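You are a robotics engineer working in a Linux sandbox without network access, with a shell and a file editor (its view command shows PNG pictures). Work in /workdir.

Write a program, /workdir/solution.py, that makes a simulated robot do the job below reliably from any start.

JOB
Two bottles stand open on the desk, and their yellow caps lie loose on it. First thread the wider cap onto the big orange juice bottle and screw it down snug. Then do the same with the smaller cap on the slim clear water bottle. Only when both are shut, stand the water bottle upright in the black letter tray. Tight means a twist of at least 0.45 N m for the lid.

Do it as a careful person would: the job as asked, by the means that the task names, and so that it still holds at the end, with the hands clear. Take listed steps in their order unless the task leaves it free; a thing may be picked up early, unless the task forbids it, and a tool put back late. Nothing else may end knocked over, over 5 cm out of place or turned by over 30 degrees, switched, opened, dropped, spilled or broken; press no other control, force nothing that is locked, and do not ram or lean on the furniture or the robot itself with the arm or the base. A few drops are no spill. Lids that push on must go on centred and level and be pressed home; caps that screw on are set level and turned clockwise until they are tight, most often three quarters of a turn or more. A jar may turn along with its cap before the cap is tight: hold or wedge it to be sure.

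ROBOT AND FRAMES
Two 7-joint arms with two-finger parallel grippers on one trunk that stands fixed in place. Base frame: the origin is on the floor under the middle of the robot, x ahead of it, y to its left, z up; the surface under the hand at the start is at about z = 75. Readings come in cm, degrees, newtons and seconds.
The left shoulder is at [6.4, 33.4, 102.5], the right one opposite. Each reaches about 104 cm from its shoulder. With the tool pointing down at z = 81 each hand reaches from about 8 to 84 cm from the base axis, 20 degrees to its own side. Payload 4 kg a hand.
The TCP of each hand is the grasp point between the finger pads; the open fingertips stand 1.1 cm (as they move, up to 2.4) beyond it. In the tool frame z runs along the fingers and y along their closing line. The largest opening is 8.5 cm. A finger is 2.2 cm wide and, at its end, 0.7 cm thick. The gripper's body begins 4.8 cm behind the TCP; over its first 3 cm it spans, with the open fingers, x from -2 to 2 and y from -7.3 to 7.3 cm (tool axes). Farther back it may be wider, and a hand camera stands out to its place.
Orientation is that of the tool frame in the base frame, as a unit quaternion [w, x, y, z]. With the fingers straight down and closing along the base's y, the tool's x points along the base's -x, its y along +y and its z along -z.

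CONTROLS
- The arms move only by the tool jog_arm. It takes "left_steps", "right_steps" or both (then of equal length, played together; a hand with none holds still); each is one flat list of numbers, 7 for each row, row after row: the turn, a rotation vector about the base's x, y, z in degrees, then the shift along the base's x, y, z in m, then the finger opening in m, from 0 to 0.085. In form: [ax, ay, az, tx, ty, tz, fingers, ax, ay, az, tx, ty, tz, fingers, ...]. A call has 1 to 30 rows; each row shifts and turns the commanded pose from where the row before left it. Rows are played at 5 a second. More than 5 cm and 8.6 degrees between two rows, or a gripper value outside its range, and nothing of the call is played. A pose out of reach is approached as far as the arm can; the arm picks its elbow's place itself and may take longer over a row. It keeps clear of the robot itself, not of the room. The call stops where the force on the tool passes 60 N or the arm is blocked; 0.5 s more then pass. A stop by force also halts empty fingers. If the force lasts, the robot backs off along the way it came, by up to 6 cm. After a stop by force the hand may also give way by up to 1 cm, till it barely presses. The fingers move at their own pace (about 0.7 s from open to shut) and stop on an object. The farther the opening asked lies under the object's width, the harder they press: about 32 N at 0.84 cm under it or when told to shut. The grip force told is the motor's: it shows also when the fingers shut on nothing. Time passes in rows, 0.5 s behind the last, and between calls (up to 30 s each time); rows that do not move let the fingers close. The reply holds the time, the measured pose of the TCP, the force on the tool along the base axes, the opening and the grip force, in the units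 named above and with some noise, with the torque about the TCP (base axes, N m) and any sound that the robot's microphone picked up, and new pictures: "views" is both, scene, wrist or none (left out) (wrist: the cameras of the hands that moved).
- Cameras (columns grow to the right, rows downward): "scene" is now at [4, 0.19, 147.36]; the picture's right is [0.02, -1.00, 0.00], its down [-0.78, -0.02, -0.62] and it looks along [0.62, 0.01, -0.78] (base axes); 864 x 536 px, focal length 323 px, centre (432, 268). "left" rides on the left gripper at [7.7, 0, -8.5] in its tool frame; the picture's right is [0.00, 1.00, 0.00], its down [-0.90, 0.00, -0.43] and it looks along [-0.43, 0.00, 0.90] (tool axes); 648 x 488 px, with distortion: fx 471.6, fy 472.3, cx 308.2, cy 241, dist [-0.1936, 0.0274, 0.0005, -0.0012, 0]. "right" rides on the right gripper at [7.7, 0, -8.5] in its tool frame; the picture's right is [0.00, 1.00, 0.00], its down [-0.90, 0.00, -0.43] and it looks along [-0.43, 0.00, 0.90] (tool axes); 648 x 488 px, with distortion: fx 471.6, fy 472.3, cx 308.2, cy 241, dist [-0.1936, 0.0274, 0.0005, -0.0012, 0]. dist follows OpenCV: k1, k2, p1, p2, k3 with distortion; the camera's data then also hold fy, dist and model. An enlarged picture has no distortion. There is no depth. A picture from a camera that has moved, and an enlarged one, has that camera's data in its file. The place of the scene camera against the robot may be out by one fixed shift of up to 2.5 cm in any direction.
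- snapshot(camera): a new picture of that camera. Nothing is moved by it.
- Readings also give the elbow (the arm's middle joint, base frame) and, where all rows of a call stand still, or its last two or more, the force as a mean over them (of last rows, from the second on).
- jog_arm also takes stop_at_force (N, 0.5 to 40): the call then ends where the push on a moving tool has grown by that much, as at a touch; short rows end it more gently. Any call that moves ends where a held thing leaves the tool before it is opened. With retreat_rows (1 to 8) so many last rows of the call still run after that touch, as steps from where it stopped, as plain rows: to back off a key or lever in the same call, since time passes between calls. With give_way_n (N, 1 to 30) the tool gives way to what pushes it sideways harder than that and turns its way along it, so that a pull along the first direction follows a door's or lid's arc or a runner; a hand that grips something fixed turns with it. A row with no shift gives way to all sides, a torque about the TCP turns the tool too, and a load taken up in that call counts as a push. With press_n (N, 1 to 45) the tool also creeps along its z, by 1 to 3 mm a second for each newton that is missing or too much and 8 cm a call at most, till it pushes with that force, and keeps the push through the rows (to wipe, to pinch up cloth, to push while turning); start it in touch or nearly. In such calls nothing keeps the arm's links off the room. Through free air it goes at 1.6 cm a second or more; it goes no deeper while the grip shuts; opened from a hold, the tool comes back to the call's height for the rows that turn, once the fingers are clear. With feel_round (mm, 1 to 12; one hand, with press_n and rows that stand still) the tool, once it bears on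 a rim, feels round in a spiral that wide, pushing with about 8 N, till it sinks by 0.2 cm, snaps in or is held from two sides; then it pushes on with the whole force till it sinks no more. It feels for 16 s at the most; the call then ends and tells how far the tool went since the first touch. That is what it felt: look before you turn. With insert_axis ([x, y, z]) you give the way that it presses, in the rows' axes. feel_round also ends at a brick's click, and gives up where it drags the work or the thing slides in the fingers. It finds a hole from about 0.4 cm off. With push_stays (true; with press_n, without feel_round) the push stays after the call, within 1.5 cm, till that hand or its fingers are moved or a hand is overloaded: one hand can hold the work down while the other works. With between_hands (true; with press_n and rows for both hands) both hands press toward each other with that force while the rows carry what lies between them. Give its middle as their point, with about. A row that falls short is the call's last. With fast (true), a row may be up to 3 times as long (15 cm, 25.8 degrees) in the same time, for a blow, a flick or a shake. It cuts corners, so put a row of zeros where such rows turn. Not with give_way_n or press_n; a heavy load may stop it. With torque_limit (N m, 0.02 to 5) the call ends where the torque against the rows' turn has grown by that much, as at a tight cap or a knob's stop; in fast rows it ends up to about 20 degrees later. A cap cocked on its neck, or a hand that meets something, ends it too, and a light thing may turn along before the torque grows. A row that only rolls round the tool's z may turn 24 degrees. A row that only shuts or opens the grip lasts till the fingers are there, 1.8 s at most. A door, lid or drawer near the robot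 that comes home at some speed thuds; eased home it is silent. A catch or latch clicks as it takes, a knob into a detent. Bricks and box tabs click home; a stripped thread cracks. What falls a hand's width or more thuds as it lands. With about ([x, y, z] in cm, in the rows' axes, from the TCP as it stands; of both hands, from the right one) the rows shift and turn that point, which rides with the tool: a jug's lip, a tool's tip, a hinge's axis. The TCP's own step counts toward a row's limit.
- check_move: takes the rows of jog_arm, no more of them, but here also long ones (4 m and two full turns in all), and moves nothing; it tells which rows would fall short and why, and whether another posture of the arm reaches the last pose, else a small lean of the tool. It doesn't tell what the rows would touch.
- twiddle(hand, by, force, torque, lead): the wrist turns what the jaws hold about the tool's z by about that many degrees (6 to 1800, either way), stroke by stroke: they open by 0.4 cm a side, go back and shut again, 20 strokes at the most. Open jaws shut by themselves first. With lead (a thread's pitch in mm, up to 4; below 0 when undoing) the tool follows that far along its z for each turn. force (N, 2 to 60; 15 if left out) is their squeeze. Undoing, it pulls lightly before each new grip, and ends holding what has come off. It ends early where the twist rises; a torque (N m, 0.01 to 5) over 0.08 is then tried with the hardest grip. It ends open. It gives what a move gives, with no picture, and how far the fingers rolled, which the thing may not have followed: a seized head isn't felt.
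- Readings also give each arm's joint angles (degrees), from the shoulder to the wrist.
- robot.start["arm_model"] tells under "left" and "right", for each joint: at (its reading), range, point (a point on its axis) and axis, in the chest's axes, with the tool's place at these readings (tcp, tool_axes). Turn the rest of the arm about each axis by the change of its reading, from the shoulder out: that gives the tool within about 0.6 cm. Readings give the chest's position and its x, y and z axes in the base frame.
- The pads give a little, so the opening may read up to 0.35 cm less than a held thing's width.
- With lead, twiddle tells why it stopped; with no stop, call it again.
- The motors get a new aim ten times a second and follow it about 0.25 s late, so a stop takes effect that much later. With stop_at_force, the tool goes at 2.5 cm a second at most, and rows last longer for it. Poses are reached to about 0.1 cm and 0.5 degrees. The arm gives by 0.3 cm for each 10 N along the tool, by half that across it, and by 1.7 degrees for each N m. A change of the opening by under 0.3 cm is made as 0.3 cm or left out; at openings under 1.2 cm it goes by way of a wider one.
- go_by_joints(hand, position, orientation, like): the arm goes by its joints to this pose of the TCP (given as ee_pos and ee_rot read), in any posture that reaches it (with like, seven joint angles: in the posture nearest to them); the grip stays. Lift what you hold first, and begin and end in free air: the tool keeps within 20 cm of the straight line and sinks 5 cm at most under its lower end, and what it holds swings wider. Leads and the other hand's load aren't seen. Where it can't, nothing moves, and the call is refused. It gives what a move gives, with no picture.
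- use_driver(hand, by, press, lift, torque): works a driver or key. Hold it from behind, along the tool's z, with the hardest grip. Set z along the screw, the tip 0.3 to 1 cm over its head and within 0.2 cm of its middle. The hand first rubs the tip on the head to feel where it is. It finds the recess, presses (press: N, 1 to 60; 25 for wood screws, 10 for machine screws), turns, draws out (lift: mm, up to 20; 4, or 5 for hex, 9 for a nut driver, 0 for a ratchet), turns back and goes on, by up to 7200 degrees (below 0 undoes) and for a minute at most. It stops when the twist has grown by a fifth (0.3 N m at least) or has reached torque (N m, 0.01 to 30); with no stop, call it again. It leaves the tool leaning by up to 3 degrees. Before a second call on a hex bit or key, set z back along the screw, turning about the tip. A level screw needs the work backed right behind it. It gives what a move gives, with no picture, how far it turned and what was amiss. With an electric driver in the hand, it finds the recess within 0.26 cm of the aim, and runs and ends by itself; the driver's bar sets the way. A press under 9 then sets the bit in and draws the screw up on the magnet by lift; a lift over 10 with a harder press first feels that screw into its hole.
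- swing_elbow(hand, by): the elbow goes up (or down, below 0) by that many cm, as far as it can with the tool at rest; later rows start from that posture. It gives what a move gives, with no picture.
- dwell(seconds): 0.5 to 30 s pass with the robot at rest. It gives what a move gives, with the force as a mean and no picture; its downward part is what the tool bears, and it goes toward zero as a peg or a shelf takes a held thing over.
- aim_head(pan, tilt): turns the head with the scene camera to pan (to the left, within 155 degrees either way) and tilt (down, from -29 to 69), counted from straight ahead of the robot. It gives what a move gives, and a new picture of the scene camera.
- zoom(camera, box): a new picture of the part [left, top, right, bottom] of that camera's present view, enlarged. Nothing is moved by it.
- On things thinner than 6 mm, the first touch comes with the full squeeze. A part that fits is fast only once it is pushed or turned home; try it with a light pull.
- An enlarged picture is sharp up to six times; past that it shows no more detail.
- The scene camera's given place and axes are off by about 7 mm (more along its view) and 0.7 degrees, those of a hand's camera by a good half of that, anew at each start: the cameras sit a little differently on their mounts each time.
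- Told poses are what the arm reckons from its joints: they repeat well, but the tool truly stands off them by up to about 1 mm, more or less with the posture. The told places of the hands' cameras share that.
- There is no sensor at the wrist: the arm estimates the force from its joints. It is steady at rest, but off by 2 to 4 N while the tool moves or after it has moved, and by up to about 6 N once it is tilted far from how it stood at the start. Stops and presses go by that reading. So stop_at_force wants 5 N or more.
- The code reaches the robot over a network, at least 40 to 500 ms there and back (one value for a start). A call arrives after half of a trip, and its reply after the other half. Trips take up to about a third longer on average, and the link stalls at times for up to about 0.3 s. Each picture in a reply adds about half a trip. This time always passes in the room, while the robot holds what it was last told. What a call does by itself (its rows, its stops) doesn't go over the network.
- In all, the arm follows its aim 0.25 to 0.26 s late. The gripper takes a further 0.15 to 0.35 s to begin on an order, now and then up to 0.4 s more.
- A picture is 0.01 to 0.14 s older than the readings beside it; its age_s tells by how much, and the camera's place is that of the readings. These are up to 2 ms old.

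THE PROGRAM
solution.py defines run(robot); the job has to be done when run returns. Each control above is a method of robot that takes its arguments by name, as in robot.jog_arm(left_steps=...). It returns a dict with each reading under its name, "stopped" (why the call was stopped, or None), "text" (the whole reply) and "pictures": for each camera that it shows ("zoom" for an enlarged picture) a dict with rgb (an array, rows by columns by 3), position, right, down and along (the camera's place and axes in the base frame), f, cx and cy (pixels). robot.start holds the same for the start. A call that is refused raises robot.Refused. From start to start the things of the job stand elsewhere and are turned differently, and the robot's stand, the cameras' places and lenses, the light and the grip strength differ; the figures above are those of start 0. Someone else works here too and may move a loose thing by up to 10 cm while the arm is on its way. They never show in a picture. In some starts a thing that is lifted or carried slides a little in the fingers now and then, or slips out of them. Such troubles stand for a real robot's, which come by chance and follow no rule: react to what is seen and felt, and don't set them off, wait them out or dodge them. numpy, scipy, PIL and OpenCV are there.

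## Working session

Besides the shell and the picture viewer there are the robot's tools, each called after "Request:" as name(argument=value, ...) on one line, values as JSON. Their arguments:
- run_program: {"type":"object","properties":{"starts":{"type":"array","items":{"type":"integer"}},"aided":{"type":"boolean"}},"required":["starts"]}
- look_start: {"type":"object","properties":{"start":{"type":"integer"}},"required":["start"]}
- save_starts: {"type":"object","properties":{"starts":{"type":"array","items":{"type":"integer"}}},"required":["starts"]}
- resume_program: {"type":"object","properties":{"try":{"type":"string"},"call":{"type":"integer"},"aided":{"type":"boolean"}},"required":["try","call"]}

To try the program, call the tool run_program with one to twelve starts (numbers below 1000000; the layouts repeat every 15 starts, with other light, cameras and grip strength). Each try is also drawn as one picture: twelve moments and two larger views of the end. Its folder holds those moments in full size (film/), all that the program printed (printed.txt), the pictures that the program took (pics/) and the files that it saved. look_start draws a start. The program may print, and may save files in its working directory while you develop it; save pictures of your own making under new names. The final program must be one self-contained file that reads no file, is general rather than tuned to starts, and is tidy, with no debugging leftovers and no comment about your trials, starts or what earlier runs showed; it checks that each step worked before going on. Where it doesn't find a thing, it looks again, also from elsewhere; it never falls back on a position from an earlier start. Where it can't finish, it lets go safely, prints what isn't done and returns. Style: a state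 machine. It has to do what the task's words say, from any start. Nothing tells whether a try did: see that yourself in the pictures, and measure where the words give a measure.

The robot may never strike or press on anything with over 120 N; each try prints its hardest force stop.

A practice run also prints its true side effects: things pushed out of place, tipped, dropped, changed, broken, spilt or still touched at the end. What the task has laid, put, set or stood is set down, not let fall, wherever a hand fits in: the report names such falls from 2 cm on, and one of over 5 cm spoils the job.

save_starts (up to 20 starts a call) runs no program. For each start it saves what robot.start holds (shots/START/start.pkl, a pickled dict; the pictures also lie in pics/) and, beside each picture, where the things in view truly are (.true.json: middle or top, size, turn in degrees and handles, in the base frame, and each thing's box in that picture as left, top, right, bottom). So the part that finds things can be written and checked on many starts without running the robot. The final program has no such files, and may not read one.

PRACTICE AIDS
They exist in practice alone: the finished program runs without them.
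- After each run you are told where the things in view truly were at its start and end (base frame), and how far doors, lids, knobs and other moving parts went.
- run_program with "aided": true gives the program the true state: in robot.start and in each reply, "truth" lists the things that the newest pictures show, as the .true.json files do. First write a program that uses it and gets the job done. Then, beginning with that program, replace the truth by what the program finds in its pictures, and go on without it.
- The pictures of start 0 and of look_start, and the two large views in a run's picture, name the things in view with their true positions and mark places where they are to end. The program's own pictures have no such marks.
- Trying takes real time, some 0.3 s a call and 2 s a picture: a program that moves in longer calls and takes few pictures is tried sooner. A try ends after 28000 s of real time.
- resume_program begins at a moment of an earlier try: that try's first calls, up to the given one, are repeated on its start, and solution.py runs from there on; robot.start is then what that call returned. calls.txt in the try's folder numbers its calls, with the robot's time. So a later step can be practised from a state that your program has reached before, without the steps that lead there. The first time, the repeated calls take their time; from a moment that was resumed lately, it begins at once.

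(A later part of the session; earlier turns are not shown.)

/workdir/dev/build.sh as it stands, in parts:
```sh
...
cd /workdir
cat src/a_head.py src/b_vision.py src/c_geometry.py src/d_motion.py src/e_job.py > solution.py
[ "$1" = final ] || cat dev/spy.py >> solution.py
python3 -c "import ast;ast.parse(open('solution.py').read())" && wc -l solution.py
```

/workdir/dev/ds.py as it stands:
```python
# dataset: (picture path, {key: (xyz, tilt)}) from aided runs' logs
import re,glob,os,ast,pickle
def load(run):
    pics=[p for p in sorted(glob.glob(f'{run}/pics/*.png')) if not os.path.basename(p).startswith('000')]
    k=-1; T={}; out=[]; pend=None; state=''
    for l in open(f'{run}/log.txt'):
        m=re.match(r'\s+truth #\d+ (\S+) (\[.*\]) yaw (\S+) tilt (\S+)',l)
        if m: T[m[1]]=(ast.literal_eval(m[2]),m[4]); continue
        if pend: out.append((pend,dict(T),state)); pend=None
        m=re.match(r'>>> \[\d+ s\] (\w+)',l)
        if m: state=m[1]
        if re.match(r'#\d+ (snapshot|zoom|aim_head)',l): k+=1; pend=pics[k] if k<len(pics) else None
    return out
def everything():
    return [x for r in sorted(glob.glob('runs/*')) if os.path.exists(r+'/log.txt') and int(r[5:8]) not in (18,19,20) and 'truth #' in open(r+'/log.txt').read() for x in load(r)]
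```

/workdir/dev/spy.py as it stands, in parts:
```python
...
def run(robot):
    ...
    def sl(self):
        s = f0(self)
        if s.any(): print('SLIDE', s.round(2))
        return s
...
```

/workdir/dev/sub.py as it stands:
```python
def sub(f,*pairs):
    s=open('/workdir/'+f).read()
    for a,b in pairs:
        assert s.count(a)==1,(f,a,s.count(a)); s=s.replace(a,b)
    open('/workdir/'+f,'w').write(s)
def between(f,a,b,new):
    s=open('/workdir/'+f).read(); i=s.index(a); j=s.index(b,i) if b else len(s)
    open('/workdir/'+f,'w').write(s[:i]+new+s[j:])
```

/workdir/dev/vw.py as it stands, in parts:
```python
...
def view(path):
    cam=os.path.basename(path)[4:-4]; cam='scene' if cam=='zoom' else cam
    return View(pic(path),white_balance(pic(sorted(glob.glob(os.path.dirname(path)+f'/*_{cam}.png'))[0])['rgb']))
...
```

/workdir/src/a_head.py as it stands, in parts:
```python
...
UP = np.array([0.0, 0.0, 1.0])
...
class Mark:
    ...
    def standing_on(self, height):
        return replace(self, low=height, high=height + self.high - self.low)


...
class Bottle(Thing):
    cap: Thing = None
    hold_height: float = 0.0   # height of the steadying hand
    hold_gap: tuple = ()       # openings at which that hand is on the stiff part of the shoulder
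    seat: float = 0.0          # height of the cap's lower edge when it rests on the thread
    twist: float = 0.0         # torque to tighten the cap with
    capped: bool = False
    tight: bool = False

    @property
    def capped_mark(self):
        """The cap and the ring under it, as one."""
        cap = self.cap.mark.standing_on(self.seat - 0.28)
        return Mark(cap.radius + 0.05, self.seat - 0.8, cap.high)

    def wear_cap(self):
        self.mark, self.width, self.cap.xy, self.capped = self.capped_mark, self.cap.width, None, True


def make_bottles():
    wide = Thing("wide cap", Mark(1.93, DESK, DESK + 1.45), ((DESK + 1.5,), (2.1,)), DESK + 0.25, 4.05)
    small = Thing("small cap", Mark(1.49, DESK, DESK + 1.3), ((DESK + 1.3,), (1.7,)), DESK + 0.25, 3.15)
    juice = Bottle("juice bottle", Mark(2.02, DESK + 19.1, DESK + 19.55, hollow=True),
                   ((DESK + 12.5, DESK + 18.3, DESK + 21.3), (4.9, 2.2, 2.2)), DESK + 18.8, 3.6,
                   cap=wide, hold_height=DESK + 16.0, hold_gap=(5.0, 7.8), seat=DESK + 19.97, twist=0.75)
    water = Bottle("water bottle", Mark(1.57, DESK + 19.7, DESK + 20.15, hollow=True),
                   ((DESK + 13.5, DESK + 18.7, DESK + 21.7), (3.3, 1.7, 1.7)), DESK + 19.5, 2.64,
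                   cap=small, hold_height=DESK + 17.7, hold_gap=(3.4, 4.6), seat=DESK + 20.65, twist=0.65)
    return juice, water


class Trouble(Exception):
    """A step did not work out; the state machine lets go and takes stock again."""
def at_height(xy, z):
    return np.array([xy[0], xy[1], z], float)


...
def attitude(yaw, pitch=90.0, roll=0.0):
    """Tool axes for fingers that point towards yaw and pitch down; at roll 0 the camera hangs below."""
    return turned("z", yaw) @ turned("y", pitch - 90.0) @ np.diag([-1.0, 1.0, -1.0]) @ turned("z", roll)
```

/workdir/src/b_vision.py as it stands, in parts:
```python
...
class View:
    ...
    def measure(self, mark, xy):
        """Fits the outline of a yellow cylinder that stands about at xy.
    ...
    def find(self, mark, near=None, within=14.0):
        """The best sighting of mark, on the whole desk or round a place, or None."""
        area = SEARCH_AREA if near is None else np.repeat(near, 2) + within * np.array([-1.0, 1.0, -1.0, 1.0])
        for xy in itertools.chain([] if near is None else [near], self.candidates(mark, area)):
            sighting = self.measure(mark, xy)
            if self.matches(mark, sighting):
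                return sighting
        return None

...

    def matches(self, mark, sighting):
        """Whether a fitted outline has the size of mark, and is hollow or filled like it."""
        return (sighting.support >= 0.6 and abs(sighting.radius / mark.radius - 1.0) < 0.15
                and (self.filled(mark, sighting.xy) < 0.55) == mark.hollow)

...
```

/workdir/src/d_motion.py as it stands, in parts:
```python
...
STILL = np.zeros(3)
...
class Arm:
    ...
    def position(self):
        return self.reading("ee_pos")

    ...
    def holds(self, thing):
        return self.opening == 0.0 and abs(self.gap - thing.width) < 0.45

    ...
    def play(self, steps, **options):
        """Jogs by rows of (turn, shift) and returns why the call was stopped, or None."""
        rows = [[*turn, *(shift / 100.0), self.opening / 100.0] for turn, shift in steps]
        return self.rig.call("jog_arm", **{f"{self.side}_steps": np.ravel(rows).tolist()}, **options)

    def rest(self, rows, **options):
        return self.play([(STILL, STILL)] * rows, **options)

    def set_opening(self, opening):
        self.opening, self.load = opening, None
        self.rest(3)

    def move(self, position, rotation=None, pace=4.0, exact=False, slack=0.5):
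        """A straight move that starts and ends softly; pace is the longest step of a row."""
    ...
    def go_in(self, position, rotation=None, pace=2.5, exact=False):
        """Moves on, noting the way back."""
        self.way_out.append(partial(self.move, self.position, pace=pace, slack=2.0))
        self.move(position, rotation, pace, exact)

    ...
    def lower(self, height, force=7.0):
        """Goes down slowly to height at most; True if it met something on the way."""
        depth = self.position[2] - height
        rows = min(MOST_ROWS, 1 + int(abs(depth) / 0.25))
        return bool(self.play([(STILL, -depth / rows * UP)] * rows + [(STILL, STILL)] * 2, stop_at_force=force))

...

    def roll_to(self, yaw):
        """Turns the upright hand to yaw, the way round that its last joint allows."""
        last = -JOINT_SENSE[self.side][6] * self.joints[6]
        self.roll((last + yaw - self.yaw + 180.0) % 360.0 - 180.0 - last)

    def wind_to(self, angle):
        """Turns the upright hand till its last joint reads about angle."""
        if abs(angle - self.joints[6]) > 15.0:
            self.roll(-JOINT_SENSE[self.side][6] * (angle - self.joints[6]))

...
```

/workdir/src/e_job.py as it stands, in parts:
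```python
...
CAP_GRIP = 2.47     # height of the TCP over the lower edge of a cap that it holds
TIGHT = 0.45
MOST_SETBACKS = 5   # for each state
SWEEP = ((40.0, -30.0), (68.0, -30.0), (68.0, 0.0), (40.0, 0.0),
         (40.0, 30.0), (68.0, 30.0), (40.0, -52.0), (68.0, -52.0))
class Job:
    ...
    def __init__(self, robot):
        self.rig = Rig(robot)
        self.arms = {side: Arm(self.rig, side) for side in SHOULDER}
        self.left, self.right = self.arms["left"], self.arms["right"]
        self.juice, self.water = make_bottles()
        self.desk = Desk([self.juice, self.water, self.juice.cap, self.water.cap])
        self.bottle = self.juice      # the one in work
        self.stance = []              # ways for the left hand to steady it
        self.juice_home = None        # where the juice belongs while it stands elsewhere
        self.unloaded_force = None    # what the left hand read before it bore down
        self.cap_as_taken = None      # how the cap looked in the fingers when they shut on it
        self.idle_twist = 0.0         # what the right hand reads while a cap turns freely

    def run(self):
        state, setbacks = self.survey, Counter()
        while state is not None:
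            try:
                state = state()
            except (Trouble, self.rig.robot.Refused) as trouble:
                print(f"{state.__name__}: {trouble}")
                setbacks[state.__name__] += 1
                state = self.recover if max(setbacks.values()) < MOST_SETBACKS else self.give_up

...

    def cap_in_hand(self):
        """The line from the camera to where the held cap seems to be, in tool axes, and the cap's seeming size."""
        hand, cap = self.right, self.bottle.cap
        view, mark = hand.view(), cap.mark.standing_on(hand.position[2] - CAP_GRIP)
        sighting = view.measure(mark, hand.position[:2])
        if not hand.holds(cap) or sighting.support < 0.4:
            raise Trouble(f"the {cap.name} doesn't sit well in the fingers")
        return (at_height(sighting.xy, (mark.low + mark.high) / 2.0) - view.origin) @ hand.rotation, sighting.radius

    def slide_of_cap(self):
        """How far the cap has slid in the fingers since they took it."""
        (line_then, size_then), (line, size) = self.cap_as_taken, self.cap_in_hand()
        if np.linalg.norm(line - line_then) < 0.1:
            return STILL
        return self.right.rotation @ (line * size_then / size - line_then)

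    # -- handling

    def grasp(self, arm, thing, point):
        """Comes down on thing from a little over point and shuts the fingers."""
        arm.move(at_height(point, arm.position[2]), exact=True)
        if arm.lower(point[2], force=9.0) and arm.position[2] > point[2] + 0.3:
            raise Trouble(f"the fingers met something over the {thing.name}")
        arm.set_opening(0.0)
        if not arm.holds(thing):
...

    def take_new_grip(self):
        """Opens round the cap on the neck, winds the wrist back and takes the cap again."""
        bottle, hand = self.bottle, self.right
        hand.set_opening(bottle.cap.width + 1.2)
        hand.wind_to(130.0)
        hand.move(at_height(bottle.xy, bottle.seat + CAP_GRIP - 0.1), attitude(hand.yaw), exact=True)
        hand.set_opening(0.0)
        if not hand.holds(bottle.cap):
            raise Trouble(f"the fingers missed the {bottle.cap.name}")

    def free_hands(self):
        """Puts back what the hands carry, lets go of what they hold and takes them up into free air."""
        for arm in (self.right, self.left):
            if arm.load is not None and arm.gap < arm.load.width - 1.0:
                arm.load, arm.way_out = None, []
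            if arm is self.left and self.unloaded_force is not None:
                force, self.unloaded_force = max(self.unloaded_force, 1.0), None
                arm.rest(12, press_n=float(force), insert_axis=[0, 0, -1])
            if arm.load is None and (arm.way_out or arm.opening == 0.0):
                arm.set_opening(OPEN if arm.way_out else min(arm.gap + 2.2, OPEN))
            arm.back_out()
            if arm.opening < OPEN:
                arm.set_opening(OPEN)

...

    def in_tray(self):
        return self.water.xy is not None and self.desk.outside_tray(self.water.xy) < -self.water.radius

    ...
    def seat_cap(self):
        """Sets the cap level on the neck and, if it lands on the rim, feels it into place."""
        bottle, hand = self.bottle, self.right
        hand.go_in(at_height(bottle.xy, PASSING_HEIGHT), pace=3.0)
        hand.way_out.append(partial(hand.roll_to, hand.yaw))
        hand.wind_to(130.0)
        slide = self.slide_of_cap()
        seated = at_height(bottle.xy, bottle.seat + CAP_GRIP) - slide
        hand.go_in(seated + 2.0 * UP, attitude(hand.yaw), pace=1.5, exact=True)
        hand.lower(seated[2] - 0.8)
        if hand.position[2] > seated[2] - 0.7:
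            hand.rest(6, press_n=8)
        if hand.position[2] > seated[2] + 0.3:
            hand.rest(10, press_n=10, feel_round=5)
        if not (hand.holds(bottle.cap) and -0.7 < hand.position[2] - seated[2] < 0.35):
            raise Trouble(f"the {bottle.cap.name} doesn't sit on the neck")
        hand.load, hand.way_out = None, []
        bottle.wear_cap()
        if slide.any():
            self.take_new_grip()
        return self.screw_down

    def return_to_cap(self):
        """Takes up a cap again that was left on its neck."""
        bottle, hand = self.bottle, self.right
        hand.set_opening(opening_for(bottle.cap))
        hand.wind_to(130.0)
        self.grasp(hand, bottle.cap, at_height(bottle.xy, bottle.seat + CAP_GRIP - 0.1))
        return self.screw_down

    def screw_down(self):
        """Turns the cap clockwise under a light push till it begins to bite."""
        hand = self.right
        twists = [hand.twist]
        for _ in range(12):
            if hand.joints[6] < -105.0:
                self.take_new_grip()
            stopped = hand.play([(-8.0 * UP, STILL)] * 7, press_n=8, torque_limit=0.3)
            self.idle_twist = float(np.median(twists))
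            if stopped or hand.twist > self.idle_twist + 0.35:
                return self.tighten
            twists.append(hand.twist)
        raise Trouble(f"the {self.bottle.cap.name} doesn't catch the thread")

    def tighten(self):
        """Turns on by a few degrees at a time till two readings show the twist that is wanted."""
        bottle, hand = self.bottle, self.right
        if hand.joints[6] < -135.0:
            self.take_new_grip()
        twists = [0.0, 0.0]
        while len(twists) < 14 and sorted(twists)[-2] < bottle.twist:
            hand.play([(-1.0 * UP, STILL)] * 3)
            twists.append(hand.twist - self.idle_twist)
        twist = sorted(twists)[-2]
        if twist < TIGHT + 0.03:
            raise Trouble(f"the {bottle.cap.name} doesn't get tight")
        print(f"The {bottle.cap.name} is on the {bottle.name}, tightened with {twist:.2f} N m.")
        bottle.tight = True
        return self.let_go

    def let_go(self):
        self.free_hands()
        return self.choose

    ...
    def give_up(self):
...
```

```bash
cd /workdir && for r in 021_start3 021_start4 020_start7; do echo == $r; awk '/>>> .* fetch_cap/{p=1} />>> .* (screw_down|recover)/{p=0} p' runs/$r/log.txt | awk '/g=[34]\.[0-9]*\/[234][0-9]/{q=1} />>> .* fetch_cap/{q=0} q' | sed -E 's/ F=.*q=/ q=/; s/\(l .*//' | cut -c1-150; done; cat runs/02[0-9]_start7/printed.txt | tail -20
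```

```text
== 021_start3
#48 jog_arm {} t=93.0 right n=3 p=[42.24, -23.89, 77.45] g=4.0/37.5 q=[50, 46, 54, 121, -57, 44, -79] 
#49 snapshot {'camera': 'right'}
#50 jog_arm {} t=96.9 right n=16 p=[42.16, -23.89, 103.49] g=4.0/38.5 q=[72, 24, 82, 99, -24, 79, -106] 
      truth #50 lid4.1 [42.0, -24.1, 101.8] yaw 90.0 tilt 0
>>> [97 s] seat_cap
#51 jog_arm {} t=100.1 right n=13 p=[59.42, -37.22, 103.48] g=4.0/37.6 q=[25, 42, 65, 66, -37, 93, -90] 
      truth #51 lid4.1 [59.3, -37.4, 101.8] yaw 90.0 tilt 0
#52 jog_arm {} t=104.1 right n=13 p=[59.47, -37.21, 103.51] g=4.0/38.1 q=[-31, 45, -63, 63, 39, 92, 78] 
      truth #52 lid4.1 [59.4, -37.0, 101.9] yaw -51.0 tilt 0
#53 snapshot {'camera': 'right'}
>>> SLIDE [ 0.05 -0.13 -0.34]
#54 jog_arm {} t=106.0 right n=6 p=[59.42, -37.03, 99.82] g=4.0/37.6 q=[-33, 46, -62, 68, 40, 87, 77] 
      truth #54 lid4.1 [59.4, -36.8, 98.1] yaw -50.0 tilt 0
#55 jog_arm {} t=107.2 right n=3 p=[59.47, -37.1, 99.74] g=4.0/37.8 q=[-32, 46, -62, 68, 40, 87, 76] 
#56 jog_arm {'stop_at_force': 7.0} t=109.8 right n=14 p=[59.47, -37.17, 98.23] g=4.0/37.7 q=[-33, 47, -61, 70, 40, 85, 75] 
      truth #56 lid4.1 [59.4, -36.9, 96.6] yaw -51.0 tilt 0
#57 jog_arm {'press_n': 8} t=111.5 right n=6 p=[59.47, -37.09, 98.22] g=4.0/37.3 q=[-32, 47, -61, 70, 40, 84, 75] 
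#58 jog_arm {'press_n': 10, 'feel_round': 5} t=122.0 right n=10 p=[59.74, -37.26, 97.37] g=4.0/37.9 q=[-32, 47, -60, 71, 39, 83, 76] 
      truth #58 orang [59.7, -37.0, 85.4] yaw 179.0 tilt 0
      truth #58 lid4.1 [59.7, -37.0, 95.7] yaw -52.0 tilt 0
#59 jog_arm {} t=123.5 right n=3 p=[59.74, -37.29, 97.35] g=5.33/0.0 q=[-33, 47, -60, 71, 39, 83, 76] 
#60 jog_arm {} t=125.4 right n=5 p=[59.75, -37.27, 97.31] g=5.33/0.0 q=[-36, 55, -76, 71, 52, 90, 122] 
#61 jog_arm {} t=126.6 right n=3 p=[59.5, -37.17, 97.36] g=5.33/0.0 q=[-36, 54, -76, 71, 52, 91, 122] 
#62 jog_arm {} t=128.4 right n=3 p=[59.51, -37.06, 97.48] g=4.0/37.7 q=[-36, 54, -76, 71, 52, 90, 122] 
#133 jog_arm {} t=271.2 right n=3 p=[40.21, 0.11, 77.61] g=3.17/38.0 q=[16, 54, -48, 99, 50, 51, 15] 
      truth #133 lid3.2 [40.2, 0.1, 75.7] yaw 90.0 tilt 0
#134 snapshot {'camera': 'right'}
#135 jog_arm {} t=274.9 right n=15 p=[40.15, 0.05, 103.43] g=3.17/38.1 q=[10, 36, -62, 77, 32, 85, 30] 
      truth #135 lid3.2 [40.1, 0.0, 101.5] yaw 90.0 tilt 0
>>> [275 s] seat_cap
#136 jog_arm {} t=277.6 right n=11 p=[57.85, -2.79, 103.56] g=3.17/37.6 q=[13, 51, -55, 44, 40, 98, 52] 
      truth #136 lid3.2 [57.9, -2.8, 101.6] yaw 90.0 tilt 0
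#137 jog_arm {} t=279.9 right n=6 p=[57.91, -2.89, 103.6] g=3.17/38.1 q=[11, 55, -69, 44, 52, 102, 126] 
      truth #137 lid3.2 [58.0, -2.9, 101.7] yaw 168.0 tilt 0
#138 snapshot {'camera': 'right'}
#139 jog_arm {} t=281.8 right n=6 p=[57.74, -2.73, 100.05] g=3.17/38.0 q=[9, 56, -69, 49, 52, 98, 123] 
      truth #139 lid3.2 [57.8, -2.7, 98.1] yaw 168.0 tilt 0
#140 jog_arm {} t=283.0 right n=3 p=[57.86, -2.82, 100.12] g=3.17/37.8 q=[9, 56, -69, 50, 52, 97, 123] 
#141 jog_arm {'stop_at_force': 7.0} t=285.4 right n=14 p=[57.86, -2.85, 98.93] g=3.17/38.3 q=[8, 56, -69, 52, 51, 96, 123] 
      truth #141 lid3.2 [57.9, -2.8, 97.0] yaw 168.0 tilt 0
#142 jog_arm {'press_n': 8} t=287.2 right n=6 p=[57.88, -2.81, 98.92] g=3.17/37.4 q=[8, 56, -69, 52, 51, 95, 123] 
#143 jog_arm {'press_n': 10, 'feel_round': 5} t=294.7 right n=10 p=[57.57, -2.73, 98.28] g=3.17/37.6 q=[8, 56, -68, 54, 51, 93, 122] 
      truth #143 lid3.2 [57.6, -2.7, 96.3] yaw 169.0 tilt 0
== 021_start4
#66 jog_arm {} t=138.6 right n=3 p=[35.64, -26.89, 77.48] g=4.05/37.1 q=[20, 31, 12, 133, -21, 17, -130] 
#67 snapshot {'camera': 'right'}
#68 jog_arm {} t=142.7 right n=16 p=[35.65, -26.9, 103.51] g=4.05/37.1 q=[36, 0, 24, 109, 0, 71, -152] 
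      truth #68 lid4.1 [35.6, -26.8, 101.8] yaw 90.0 tilt 0
>>> [143 s] seat_cap
#69 jog_arm {} t=145.6 right n=11 p=[44.9, -41.98, 103.45] g=4.05/37.3 q=[14, 15, 35, 94, -8, 74, -118] 
      truth #69 lid4.1 [44.9, -41.8, 101.7] yaw 90.0 tilt 0
#70 jog_arm {} t=150.2 right n=15 p=[44.93, -42.0, 103.54] g=4.01/37.7 q=[-61, 46, -96, 91, 46, 94, 73] 
      truth #70 lid4.1 [44.9, -42.1, 102.0] yaw -22.0 tilt 0
#71 snapshot {'camera': 'right'}
>>> SLIDE [ 0.04 -0.18 -0.05]
#72 jog_arm {} t=152.5 right n=7 p=[44.95, -41.78, 99.44] g=4.01/37.2 q=[-61, 49, -94, 97, 49, 88, 71] 
      truth #72 lid4.1 [44.9, -41.8, 97.9] yaw -22.0 tilt 0
#73 jog_arm {} t=153.7 right n=3 p=[44.86, -41.86, 99.49] g=4.01/37.2 q=[-61, 49, -94, 97, 49, 89, 71] 
#74 jog_arm {'stop_at_force': 7.0} t=156.2 right n=14 p=[44.83, -41.84, 98.07] g=4.01/37.5 q=[-61, 49, -93, 99, 50, 87, 70] 
      truth #74 lid4.1 [44.8, -41.9, 96.6] yaw -22.0 tilt 0
#75 jog_arm {'press_n': 8} t=158.0 right n=6 p=[44.89, -41.83, 98.04] g=4.01/37.1 q=[-62, 49, -93, 99, 50, 86, 70] 
#76 jog_arm {'press_n': 10, 'feel_round': 5} t=163.5 right n=10 p=[45.07, -41.74, 97.19] g=4.01/37.4 q=[-61, 50, -92, 99, 50, 85, 70] 
      truth #76 lid4.1 [45.0, -41.8, 95.7] yaw -22.0 tilt 0
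#77 jog_arm {} t=165.3 right n=3 p=[45.07, -41.75, 97.19] g=5.27/0.1 q=[-61, 50, -92, 99, 50, 85, 70] 
#78 jog_arm {} t=167.3 right n=6 p=[45.07, -41.76, 97.12] g=5.27/0.1 q=[-58, 61, -105, 100, 59, 98, 120] 
#79 jog_arm {} t=168.6 right n=3 p=[44.96, -41.99, 97.39] g=5.27/0.0 q=[-58, 61, -104, 99, 59, 99, 120] 
#80 jog_arm {} t=170.5 right n=3 p=[44.94, -41.87, 97.45] g=4.05/37.5 q=[-58, 61, -105, 99, 59, 98, 121] 
#148 jog_arm {} t=309.3 right n=3 p=[44.91, -8.93, 77.55] g=3.16/37.6 q=[18, 44, -21, 103, 23, 38, 28] 
#149 snapshot {'camera': 'right'}
#150 jog_arm {} t=313.3 right n=15 p=[44.93, -8.9, 103.43] g=3.13/38.0 q=[12, 24, -30, 81, 12, 78, 38] 
      truth #150 lid3.2 [44.8, -8.8, 101.6] yaw 87.0 tilt 1
>>> [313 s] seat_cap
#151 jog_arm {} t=315.9 right n=10 p=[35.52, 2.94, 103.5] g=3.13/38.0 q=[30, 25, -31, 80, 13, 78, 18] 
      truth #151 lid3.2 [35.4, 3.1, 101.6] yaw 85.0 tilt 1
#152 jog_arm {} t=318.7 right n=8 p=[35.53, 2.93, 103.49] g=3.13/38.0 q=[11, 44, -81, 79, 43, 91, 105] 
      truth #152 lid3.2 [35.3, 2.9, 102.0] yaw -166.0 tilt 1
#153 snapshot {'camera': 'right'}
>>> SLIDE [-0.38 -0.04  0.85]
#154 jog_arm {} t=321.0 right n=7 p=[35.83, 3.05, 99.3] g=3.13/38.1 q=[11, 46, -78, 84, 45, 85, 103] 
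      truth #154 lid3.2 [35.6, 3.0, 97.8] yaw -166.0 tilt 1
#155 jog_arm {'stop_at_force': 7.0} t=322.8 right n=14 p=[35.85, 3.05, 98.49] g=3.13/37.8 q=[11, 46, -78, 85, 45, 85, 103] 
      truth #155 lid3.2 [35.6, 3.0, 97.0] yaw -166.0 tilt 1
#156 jog_arm {'press_n': 8} t=324.7 right n=6 p=[35.84, 3.07, 98.49] g=3.13/37.9 q=[11, 46, -78, 85, 45, 85, 103] 
#157 jog_arm {'press_n': 10, 'feel_round': 5} t=329.3 right n=10 p=[35.65, 3.1, 97.82] g=3.13/37.2 q=[11, 46, -77, 86, 46, 83, 102] 
      truth #157 lid3.2 [35.4, 3.0, 96.3] yaw -166.0 tilt 0
>>> seat_cap: the small cap doesn't sit on the neck
#217 jog_arm {} t=454.0 right n=3 p=[44.97, -8.88, 77.53] g=3.13/37.6 q=[18, 43, -21, 103, 23, 38, 28] 
#218 snapshot {'camera': 'right'}
#219 jog_arm {} t=457.9 right n=15 p=[44.99, -8.89, 103.5] g=3.13/37.9 q=[12, 24, -29, 82, 12, 77, 38] 
      truth #219 lid3.2 [44.9, -8.8, 101.6] yaw 81.0 tilt 0
>>> [458 s] seat_cap
#220 jog_arm {} t=460.5 right n=10 p=[35.4, 2.82, 103.5] g=3.13/37.7 q=[30, 25, -31, 80, 13, 78, 18] 
      truth #220 lid3.2 [35.3, 2.9, 101.6] yaw 81.0 tilt 0
#221 jog_arm {} t=463.3 right n=8 p=[35.43, 2.85, 103.48] g=3.13/37.8 q=[11, 43, -80, 80, 43, 91, 105] 
      truth #221 lid3.2 [35.3, 2.8, 101.6] yaw -167.0 tilt 0
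#222 snapshot {'camera': 'right'}
#223 jog_arm {} t=465.4 right n=6 p=[35.39, 2.9, 100.08] g=3.13/37.9 q=[11, 45, -79, 84, 44, 86, 103] 
      truth #223 water [35.4, 2.9, 85.7] yaw -115.0 tilt 0
      truth #223 lid3.2 [35.2, 2.8, 98.2] yaw -167.0 tilt 0
#224 jog_arm {} t=466.6 right n=3 p=[35.42, 2.86, 100.16] g=3.13/38.5 q=[11, 45, -79, 84, 44, 87, 103] 
#225 jog_arm {'stop_at_force': 7.0} t=469.0 right n=14 p=[35.41, 2.81, 98.8] g=3.13/38.4 q=[10, 46, -78, 86, 45, 85, 102] 
      truth #225 lid3.2 [35.2, 2.7, 97.0] yaw -167.0 tilt 0
#226 jog_arm {'press_n': 8} t=470.9 right n=6 p=[35.41, 2.85, 98.81] g=3.13/37.7 q=[11, 46, -78, 85, 45, 85, 102] 
#227 jog_arm {'press_n': 10, 'feel_round': 5} t=476.6 right n=10 p=[35.55, 2.98, 98.15] g=3.13/38.1 q=[11, 46, -77, 86, 45, 84, 103] 
      truth #227 lid3.2 [35.4, 2.9, 96.3] yaw -167.0 tilt 0
== 020_start7
grasp rel [ 0.08 -0.09  1.75] yaw 190 tilt 0 gap 3.16
up rel [ 0.07 -0.07  1.76] yaw 190 tilt 0 gap 3.16
over rel [ 0.11 -0.03  1.4 ] yaw 182 tilt 0 gap 3.13
back rel [ 0.07 -0.05  1.48] yaw 182 tilt 0 gap 3.13
over rel [ 0.04 -0.    1.5 ] yaw 182 tilt 0 gap 3.13
back rel [0.02 0.02 1.45] yaw 182 tilt 0 gap 3.13
over rel [ 0.12 -0.05  1.51] yaw 182 tilt 0 gap 3.13
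back rel [ 0.05 -0.04  1.46] yaw 182 tilt 0 gap 3.13
over rel [ 0.06 -0.11  1.44] yaw 182 tilt 0 gap 3.13
back rel [ 0.08 -0.05  1.53] yaw 182 tilt 0 gap 3.13
over rel [ 0.09 -0.05  1.15] yaw 181 tilt 0 gap 3.13
back rel [ 0.03 -0.09  1.23] yaw 181 tilt 0 gap 3.13
over rel [ 0.07 -0.08  1.16] yaw 181 tilt 0 gap 3.13
back rel [-0.02 -0.04  1.22] yaw 181 tilt 0 gap 3.13
over rel [ 0.06 -0.06  1.17] yaw 181 tilt 0 gap 3.13
back rel [ 0.05 -0.06  1.21] yaw 181 tilt 0 gap 3.13
over rel [ 0.09 -0.04  1.23] yaw 181 tilt 0 gap 3.13
back rel [ 0.06 -0.02  1.22] yaw 181 tilt 0 gap 3.13
```

```bash
cd /workdir && cat dev/vw.py | head -40; cat runs/021_start4/pics/157_right.json | head -c 900; echo; sed -n 145,160p runs/021_start4/calls.txt; ls runs/020_start7/pics | tr '\n' ' ' | cut -c1-600
```

```text
import sys,json,numpy as np,cv2,glob,os
exec(open('/workdir/src/a_head.py').read()+open('/workdir/src/b_vision.py').read())
np.set_printoptions(precision=2,suppress=True,linewidth=170)
def pic(path):
    p=json.load(open(path[:-4]+'.json')); p['rgb']=cv2.imread(path)[...,::-1].copy(); return p
def view(path):
    cam=os.path.basename(path)[4:-4]; cam='scene' if cam=='zoom' else cam
    return View(pic(path),white_balance(pic(sorted(glob.glob(os.path.dirname(path)+f'/*_{cam}.png'))[0])['rgb']))
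def overlay(v,mark,s,size=110,k=3):
    im=cv2.resize(np.clip(v.rgb,0,255).astype(np.uint8)[...,::-1],None,fx=k,fy=k,interpolation=cv2.INTER_CUBIC)
    a=np.linspace(0,6.283,60)
    for z,c in((mark.low,(0,0,255)),(mark.high,(255,0,0))):
        P=v.project(np.stack([s.xy[0]+s.radius*np.cos(a),s.xy[1]+s.radius*np.sin(a),a*0+z],1))
        for p in P: cv2.circle(im,(int((p[0]+.5)*k),int((p[1]+.5)*k)),1,c,-1)
    c=(P.mean(0)*k).astype(int); im=cv2.copyMakeBorder(im,*[size*k]*4,cv2.BORDER_CONSTANT)
    return im[c[1]:c[1]+2*size*k,c[0]:c[0]+2*size*k]
{"position": [29.53, 7.84, 112.01], "right": [0.6363, 0.7714, 0.0107], "down": [0.6936, -0.5782, 0.4296], "along": [0.3376, -0.266, -0.9029], "f": 471.6, "cx": 308.2, "cy": 241.0, "fy": 472.3, "dist": [-0.1936, 0.0274, 0.0005, -0.0012, 0], "model": "radial", "age_s": 0.024}
145 302.2 s snapshot
146 303.8 s jog_arm
147 307.5 s jog_arm
148 309.3 s jog_arm
149 309.5 s snapshot
150 313.3 s jog_arm
151 315.9 s jog_arm
152 318.7 s jog_arm
153 318.8 s snapshot
154 321.0 s jog_arm
155 322.8 s jog_arm
156 324.7 s jog_arm
157 329.3 s jog_arm
158 331.6 s jog_arm
159 334.1 s jog_arm
160 336.7 s jog_arm
168_scene.json 168_scene.png 169_left.json 169_left.png 170_right.json 170_right.png 171_right.json 171_right.png 173_right.json 173_right.png 175_right.json 175_right.png 177_right.json 177_right.png 180_right.json 180_right.png 182_right.json 182_right.png 184_right.json 184_right.png 186_right.json 186_right.png 189_right.json 189_right.png 191_right.json 191_right.png 193_right.json 193_right.png 195_right.json 195_right.png 197_right.json 197_right.png 200_right.json 200_right.png 202_right.json 202_right.png 204_right.json 204_right.png 206_right.json 206_right.png 209_right.json 209_rig
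```

```bash
cd /workdir && cat > dev/sl.py <<'EOF'
exec(open('/workdir/dev/vw.py').read())
import re
from scipy.spatial.transform import Rotation
J,W=make_bottles()
# all in-hand pictures: snapshots taken while the right hand holds a loose cap
for run in sys.argv[1:]:
    d='/workdir/runs/'+run; L=open(d+'/log.txt').read().split('\n')
    pics=sorted(glob.glob(d+'/pics/*_right.png'))[1:]
    k=0; last=None; state=''; lid={}; out=[]; first=None
    for i,l in enumerate(L):
        if l.startswith('>>> ['): state=l.split(']')[1].split()[0]
        m=re.search(r' right n=\d+ p=(\[[^]]*\]) g=([\d.]+)/([\d.]+)',l)
        if m: last=(np.array(eval(m[1])),float(m[2]),float(m[3]))
        m=re.search(r'truth #\d+ (lid[\d.]+) (\[[^]]*\])',l)
        if m: lid[m[1]]=np.array(eval(m[2]))
        if "snapshot {'camera': 'right'}" in l:
            p=pics[k]; k+=1
            if state in('fetch_cap','seat_cap') and last[2]>15:
                cap=J.cap if last[1]>3.6 else W.cap
                v=view(p); mark=cap.mark.standing_on(last[0][2]-2.47)
                s=v.measure(mark,last[0][:2])
                line=v.axes@(at_height(s.xy,(mark.low+mark.high)/2)-v.origin)
                t=lid['lid4.1' if cap is J.cap else 'lid3.2']
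                if state=='fetch_cap': first=(line,s.radius,(last[0]-t)[2]); continue
                a=v.axes.T@first[0]; b=v.axes.T@line
                # z only: the height at which the line meets the former level distance
                dz=b[2]*np.hypot(*a[:2])/np.hypot(*b[:2])-a[2]
                print(run,os.path.basename(p),cap.name,'sup %.2f'%s.support,'shift',(b-a).round(2),'dz %.2f'%dz,'size %.3f'%(first[1]/s.radius),'true dz %.2f'%(first[2]-(last[0]-t)[2]))
EOF
python3 dev/sl.py 021_start1 021_start3 021_start4 021_start13 021_start10
```

```text
021_start1 067_right.png wide cap sup 0.99 shift [-0.01  0.02  0.01] dz -0.01 size 1.003 true dz 0.00
021_start1 206_right.png small cap sup 1.00 shift [ 0.02 -0.    0.03] dz 0.05 size 1.013 true dz 0.05
021_start3 067_right.png wide cap sup 1.00 shift [-0.01  0.07  0.01] dz -0.08 size 0.995 true dz 0.14
021_start3 167_right.png small cap sup 0.99 shift [0.06 0.01 0.01] dz 0.09 size 1.010 true dz 0.01
021_start4 091_right.png wide cap sup 1.00 shift [ 0.03 -0.07  0.05] dz 0.15 size 0.978 true dz 0.14
021_start4 185_right.png small cap sup 0.97 shift [ 0.27  0.1  -0.02] dz 0.37 size 0.950 true dz 0.36
021_start4 260_right.png small cap sup 1.00 shift [0.   0.06 0.03] dz 0.05 size 0.971 true dz 0.05
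021_start13 088_right.png wide cap sup 0.97 shift [-0.01  0.01  0.  ] dz -0.01 size 1.010 true dz -0.04
021_start13 184_right.png small cap sup 0.99 shift [ 0.03 -0.02  0.02] dz 0.05 size 0.998 true dz 0.00
021_start10 081_right.png wide cap sup 0.94 shift [-0.01 -0.    0.01] dz -0.00 size 0.998 true dz 0.05
```

```bash
cd /workdir && cat dev/reg.py dev/reg2.py
```

```text
exec(open('dev/vw.py').read()); exec(open('dev/ds.py').read())
import pickle
from multiprocessing import Pool
cv2.setNumThreads(1)
def targets(T,state):
    J,W=make_bottles(); out=[]
    for b,bk,ck in ((J,'orang','lid4.1'),(W,'water','lid3.2')):
        bp=np.array(T[bk][0]) if bk in T else None; cp=np.array(T[ck][0]) if ck in T else None
        on=bp is not None and cp is not None and cp[2]>94 and cp[2]-bp[2]<10.9
        if bp is not None and bp[2]<86.3: out.append((b.name+(' capped' if on else ''),b.capped_mark if on else b.mark,bp[:2]))
        if cp is not None and cp[2]<76: out.append((b.cap.name,b.cap.mark,cp[:2]))
    return out
def one(x):
    f,T,state=x
    if 'scene' in f: return []
    v=view(f); res=[]
    for name,m,xy in targets(T,state):
        c=at_height(xy,m.high); d=np.linalg.norm(v.origin-c); px=v.project(c[None]); rr=m.radius*v.data['f']/d
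        vis=bool(v.inside(px,1.6*rr)[0]) and ('zoom' in f or d<45)
        s=v.find(m); t=v.measure(m,xy) if vis else None
        res.append(dict(f=f,name=name,state=state,vis=vis,d=d,err=None if s is None else distance(s.xy,xy),xy=xy,m=m,t=t,fill=t and v.filled(m,t.xy),
              el=np.degrees(np.arcsin((v.origin[2]-c[2])/d))))
    return res
if __name__=='__main__':
    D=[x for x in everything() if len(sys.argv)<2 or any(a in x[0] for a in sys.argv[1:])]
    with Pool(2) as p: R=[r for rs in p.map(one,D,8) for r in rs]
    for r in R: r['m']=tuple(vars(r['m']).values()); r['t']=r['t'] and tuple(vars(r['t']).values())
    pickle.dump(R,open('/tmp/reg.pkl','wb'))
import pickle,numpy as np,collections
R=pickle.load(open('/tmp/reg.pkl','rb'))
for kind in ('zoom','wrist'):
  for name in sorted({r['name'] for r in R}):
    a=[r for r in R if r['name']==name and (('zoom' in r['f'])==(kind=='zoom'))]
    vis=[r for r in a if r['vis']]; tol=3.0 if kind=='zoom' else 2.0
    ok=[r for r in vis if r['err'] is not None and r['err']<tol]
    fp=[r for r in a if r['err'] is not None and r['err']>=tol]
    good=[r for r in vis if r['t'][2]>0.6]
    q=lambda x:np.percentile(x,[0,5,50,95,100]).round(2) if len(x) else ''
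    print(kind,name,len(ok),'/',len(vis),'false',len(fp),'size',q([r['t'][1]/r['m'][0] for r in good]),'sup',q([r['t'][2] for r in good]),'err',q([r['err'] for r in ok]))
```

```bash
cd /workdir && cat > /tmp/e.py <<'EOF'
import sys; sys.path.insert(0,'/workdir/dev')
from sub import sub, between
sub('src/b_vision.py',
("""            if self.matches(mark, sighting):
                return sighting
""","""            if self.matches(mark, sighting, 0.11 if near is None else 0.15):
                return sighting
"""),
("def matches(self, mark, sighting):","def matches(self, mark, sighting, leeway):"),
("mark.radius - 1.0) < 0.15","mark.radius - 1.0) < leeway"))
sub('src/a_head.py',
("    twist: float = 0.0         # torque to tighten the cap with\n","    firm_steps: int = 0        # how many steps a tight cap is turned on at most; the bottle may slip round in them\n"),
("twist=0.75)","firm_steps=4)"),("twist=0.65)","firm_steps=7)"))
sub('src/e_job.py',
("""TIGHT = 0.45
MOST_SETBACKS = 5   # for each state
""","""TIGHT = 0.5         # the twist asked for, with a margin for the reading
SNUG = 0.7          # the twist at which there is no need to go on
MOST_SETBACKS = 5   # for each state
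MOST_STATES = 150
"""),
("""        self.cap_as_taken = None      # how the cap looked in the fingers when they shut on it
        self.idle_twist = 0.0         # what the right hand reads while a cap turns freely
""","""        self.cap_as_taken = None      # how the cap lay in the fingers when they shut on it
"""),
("""        while state is not None:
            try:
                state = state()
""","""        for count in itertools.count():
            if state is None:
                return
            try:
                state = state() if count < MOST_STATES else self.give_up()
"""))
between('src/e_job.py',"    def cap_in_hand(self):","    # -- handling",'''    def cap_in_hand(self):
        """The level distance and the height of the held cap from the camera, as they seem."""
        hand, cap = self.right, self.bottle.cap
        view, mark = hand.view(), cap.mark.standing_on(hand.position[2] - CAP_GRIP)
        sighting = view.measure(mark, hand.position[:2])
        if not hand.holds(cap) or sighting.support < 0.4:
            raise Trouble(f"the {cap.name} doesn't sit well in the fingers")
        line = (at_height(sighting.xy, (mark.low + mark.high) / 2.0) - view.origin) @ hand.rotation
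        return np.hypot(*line[:2]), line[2]

    def slide_of_cap(self):
        """How far the cap has slid up between the fingers since they took it."""
        (aside_then, depth_then), (aside, depth) = self.cap_as_taken, self.cap_in_hand()
        slide = depth_then - depth * aside_then / aside
        if abs(slide) > 0.8:
            raise Trouble(f"the {self.bottle.cap.name} has slid too far in the fingers")
        return slide

''')
between('src/e_job.py',"    def take_new_grip(self):","    def free_hands(self):",'''    def take_new_grip(self):
        """Opens round the cap on the neck, winds the wrist back and takes the cap again.

        Returns the twist that the hand read while it turned on nothing: that bias changes with the posture.
        """
        bottle, hand = self.bottle, self.right
        hand.set_opening(bottle.cap.width + 1.2)
        hand.wind_to(130.0)
        hand.move(at_height(bottle.xy, bottle.seat + CAP_GRIP - 0.1), attitude(hand.yaw), exact=True)
        idle = np.mean([hand.nudge() for _ in range(3)])
        hand.set_opening(0.0)
        if not hand.holds(bottle.cap):
            raise Trouble(f"the fingers missed the {bottle.cap.name}")
        return idle

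''')
between('src/e_job.py',"        slide = self.slide_of_cap()\n","    def return_to_cap",'''        slide = self.slide_of_cap()
        seated = bottle.seat + CAP_GRIP - slide
        hand.go_in(at_height(bottle.xy, seated + 2.0), attitude(hand.yaw), pace=1.5, exact=True)
        hand.lower(seated - 0.8)
        if hand.position[2] > seated - 0.7:
            hand.rest(6, press_n=8)
        landed = hand.position[2]
        if landed > seated + 0.25:
            hand.rest(10, press_n=10, feel_round=5)
        leeway = 0.8 if landed - hand.position[2] > 0.5 else 0.35
        if not (hand.holds(bottle.cap) and -0.7 < hand.position[2] - seated < leeway):
            raise Trouble(f"the {bottle.cap.name} doesn't sit on the neck")
        hand.load, hand.way_out = None, []
        bottle.wear_cap()
        if abs(slide) > 0.15:
            self.take_new_grip()
        return self.screw_down

''')
between('src/e_job.py',"            stopped = hand.play([(-8.0 * UP","    def let_go",'''            stopped = hand.play([(-8.0 * UP, STILL)] * 7, press_n=8, torque_limit=0.3)
            twists.append(hand.nudge(press_n=8) if stopped else hand.twist)
            if twists[-1] > np.median(twists[:-1]) + (0.15 if stopped else 0.35):
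                return self.tighten
        raise Trouble(f"the {self.bottle.cap.name} doesn't catch the thread")

    def tighten(self):
        """Turns on by a few degrees at a time, under a push that helps the bottle to stay, till the twist is there."""
        bottle, hand = self.bottle, self.right
        firm = []
        for _ in range(4):
            idle, twists = self.take_new_grip(), []
            for _ in range(10):
                twists.append(hand.nudge(press_n=10) - idle)
                if twists[-1] >= TIGHT:
                    firm = sorted(firm + twists[-1:])
                if len(firm) >= bottle.firm_steps or len(firm) >= 2 and firm[-2] >= SNUG:
                    return self.done_with(bottle, firm[-2])
            if max(twists) < 0.2:
                return self.screw_down
        if len(firm) < 2:
            raise Trouble(f"the {bottle.cap.name} doesn't get tight")
        return self.done_with(bottle, firm[-2])

''')
sub('src/e_job.py',
("""    def in_tray(self):""","""    def done_with(self, bottle, twist):
        print(f"The {bottle.cap.name} is on the {bottle.name}, tightened with {twist:.2f} N m.")
        bottle.tight = True
        return self.let_go

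    def in_tray(self):"""))
sub('src/d_motion.py',
("""    def roll_to(self, yaw):""","""    def nudge(self, **options):
        \"\"\"Turns the upright hand clockwise by three degrees and returns the twist on it.\"\"\"
        self.play([(-UP, STILL)] * 3 + [(STILL, STILL)] * 2, **options)
        return self.twist

    def roll_to(self, yaw):"""))
sub('dev/spy.py',("if s.any(): print('SLIDE', s.round(2))","if abs(s) > 0.1: print('SLIDE', round(s, 2))"))
EOF
python3 /tmp/e.py && dev/build.sh && python3 dev/reg.py && python3 dev/reg2.py
```

```text
1275 solution.py
zoom juice bottle 20 / 20 false 23 size [0.98 0.98 1.02 1.03 1.03] sup [0.94 0.94 0.99 1.   1.  ] err [0.12 0.13 1.77 2.46 2.47]
zoom juice bottle capped 32 / 32 false 0 size [0.93 0.94 0.95 0.99 0.99] sup [0.88 0.89 0.99 1.   1.  ] err [0.19 0.19 0.68 1.54 1.54]
zoom small cap 41 / 41 false 0 size [0.96 0.96 0.99 1.01 1.01] sup [0.9  0.93 0.97 1.   1.  ] err [0.33 0.35 1.42 1.87 1.87]
zoom water bottle 75 / 75 false 0 size [1.   1.03 1.03 1.05 1.06] sup [0.73 0.74 1.   1.   1.  ] err [0.12 0.49 1.66 2.27 2.29]
zoom water bottle capped 20 / 20 false 0 size [0.9  0.92 0.99 1.02 1.03] sup [0.86 0.87 1.   1.   1.  ] err [0.4  0.4  1.62 2.28 2.29]
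zoom wide cap 41 / 43 false 0 size [0.98 0.98 1.01 1.03 1.05] sup [0.67 0.83 1.   1.   1.  ] err [0.28 0.5  1.57 2.18 2.19]
wrist juice bottle 120 / 125 false 0 size [0.97 0.97 1.01 1.03 1.05] sup [0.85 0.92 1.   1.   1.  ] err [0.01 0.06 0.36 1.03 1.19]
wrist juice bottle capped 56 / 59 false 1 size [0.95 0.95 0.97 1.   1.01] sup [0.69 0.97 1.   1.   1.  ] err [0.09 0.13 0.49 0.99 1.07]
wrist small cap 127 / 138 false 0 size [0.8  0.95 0.99 1.06 1.08] sup [0.62 0.85 1.   1.   1.  ] err [0.01 0.13 0.34 0.92 1.07]
wrist water bottle 124 / 134 false 0 size [0.94 0.98 1.02 1.05 1.08] sup [0.75 0.88 1.   1.   1.  ] err [0.01 0.11 0.34 1.02 1.18]
wrist water bottle capped 83 / 87 false 1 size [0.89 0.91 0.97 1.08 1.14] sup [0.76 0.81 1.   1.   1.  ] err [0.1  0.13 0.62 1.02 1.07]
wrist wide cap 62 / 68 false 0 size [0.94 0.98 1.   1.03 1.05] sup [0.92 0.94 1.   1.   1.  ] err [0.04 0.1  0.3  0.91 1.09]
```

```bash
cd /workdir && python3 - <<'EOF'
import pickle
R=pickle.load(open('/tmp/reg.pkl','rb'))
for r in R:
    if 'zoom' not in r['f'] and r['err'] is not None and r['err']>2: print(r['f'],r['name'],r['state'],round(r['err'],1),r['vis'])
for r in R:
    if 'zoom' not in r['f'] and r['err'] is None and r['vis']: print('MISS',r['f'],r['name'],r['state'],'d %.0f el %.0f'%(r['d'],r['el']),'size %.2f sup %.2f'%(r['t'][1]/r['m'][0],r['t'][2]))
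EOF
```

```text
runs/017_start7/pics/211_left.png water bottle capped survey 18.2 False
runs/021_start4/pics/457_left.png juice bottle capped survey 62.1 False
MISS runs/017_start10/pics/022_right.png small cap steady d 38 el 68 size 1.23 sup 0.39
MISS runs/017_start10/pics/041_right.png small cap steady d 39 el 68 size 1.18 sup 0.32
MISS runs/017_start10/pics/103_right.png water bottle survey d 36 el 42 size 1.05 sup 0.46
MISS runs/017_start10/pics/119_right.png water bottle survey d 36 el 42 size 1.04 sup 0.44
MISS runs/017_start10/pics/134_right.png water bottle survey d 36 el 42 size 1.03 sup 0.42
MISS runs/017_start11/pics/071_right.png wide cap steady d 44 el 54 size 1.05 sup 0.31
MISS runs/017_start11/pics/074_right.png small cap fetch_cap d 43 el 56 size 0.96 sup 0.58
MISS runs/017_start7/pics/105_right.png juice bottle capped survey d 33 el 44 size 1.01 sup 0.57
MISS runs/017_start7/pics/196_right.png water bottle capped survey d 35 el 41 size 1.21 sup 0.29
MISS runs/021_start1/pics/028_right.png wide cap steady d 42 el 59 size 0.99 sup 0.46
MISS runs/021_start1/pics/032_right.png wide cap steady d 42 el 59 size 0.98 sup 0.47
MISS runs/021_start1/pics/035_right.png wide cap steady d 42 el 59 size 0.98 sup 0.46
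MISS runs/021_start1/pics/037_right.png wide cap steady d 42 el 59 size 0.96 sup 0.29
MISS runs/021_start1/pics/042_right.png wide cap steady d 42 el 59 size 0.55 sup 0.36
MISS runs/021_start1/pics/045_right.png small cap steady d 42 el 59 size 0.80 sup 0.62
MISS runs/021_start1/pics/067_right.png small cap seat_cap d 40 el 63 size 1.00 sup 0.00
MISS runs/021_start1/pics/117_right.png water bottle survey d 37 el 42 size 1.00 sup 0.00
MISS runs/021_start1/pics/132_right.png small cap steady d 39 el 67 size 1.00 sup 0.00
MISS runs/021_start1/pics/134_right.png small cap steady d 39 el 67 size 1.00 sup 0.00
MISS runs/021_start1/pics/139_right.png small cap steady d 39 el 67 size 1.00 sup 0.00
MISS runs/021_start1/pics/141_right.png small cap steady d 42 el 59 size 0.85 sup 0.75
MISS runs/021_start10/pics/033_right.png water bottle survey d 36 el 42 size 1.00 sup 0.00
MISS runs/021_start10/pics/040_right.png small cap steady d 39 el 68 size 1.30 sup 0.39
MISS runs/021_start10/pics/059_right.png small cap steady d 39 el 68 size 1.13 sup 0.39
MISS runs/021_start10/pics/135_right.png water bottle survey d 36 el 42 size 1.07 sup 0.44
MISS runs/021_start10/pics/161_right.png water bottle survey d 36 el 42 size 1.07 sup 0.46
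MISS runs/021_start10/pics/186_right.png water bottle survey d 36 el 42 size 1.07 sup 0.42
MISS runs/021_start10/pics/211_right.png water bottle survey d 36 el 42 size 1.06 sup 0.44
MISS runs/021_start4/pics/076_right.png juice bottle fetch_cap d 29 el 37 size 1.01 sup 0.33
MISS runs/021_start4/pics/219_right.png water bottle survey d 34 el 45 size 1.05 sup 0.50
MISS runs/021_start4/pics/417_left.png water bottle capped survey d 37 el 52 size 1.12 sup 0.78
MISS runs/021_start4/pics/457_left.png water bottle capped survey d 37 el 52 size 1.14 sup 0.76
MISS runs/021_start4/pics/496_left.png water bottle capped survey d 37 el 52 size 1.12 sup 0.82
MISS runs/021_start9/pics/055_right.png juice bottle survey d 36 el 43 size 1.00 sup 0.00
MISS runs/021_start9/pics/076_right.png juice bottle survey d 36 el 43 size 1.00 sup 0.00
MISS runs/021_start9/pics/097_right.png juice bottle survey d 36 el 43 size 1.00 sup 0.00
MISS runs/021_start9/pics/118_right.png juice bottle survey d 36 el 43 size 1.00 sup 0.00
MISS runs/022_start1/pics/219_left.png juice bottle capped  d 44 el -12 size 0.77 sup 0.57
MISS runs/023_start1/pics/220_left.png juice bottle capped  d 44 el -12 size 0.74 sup 0.51
```

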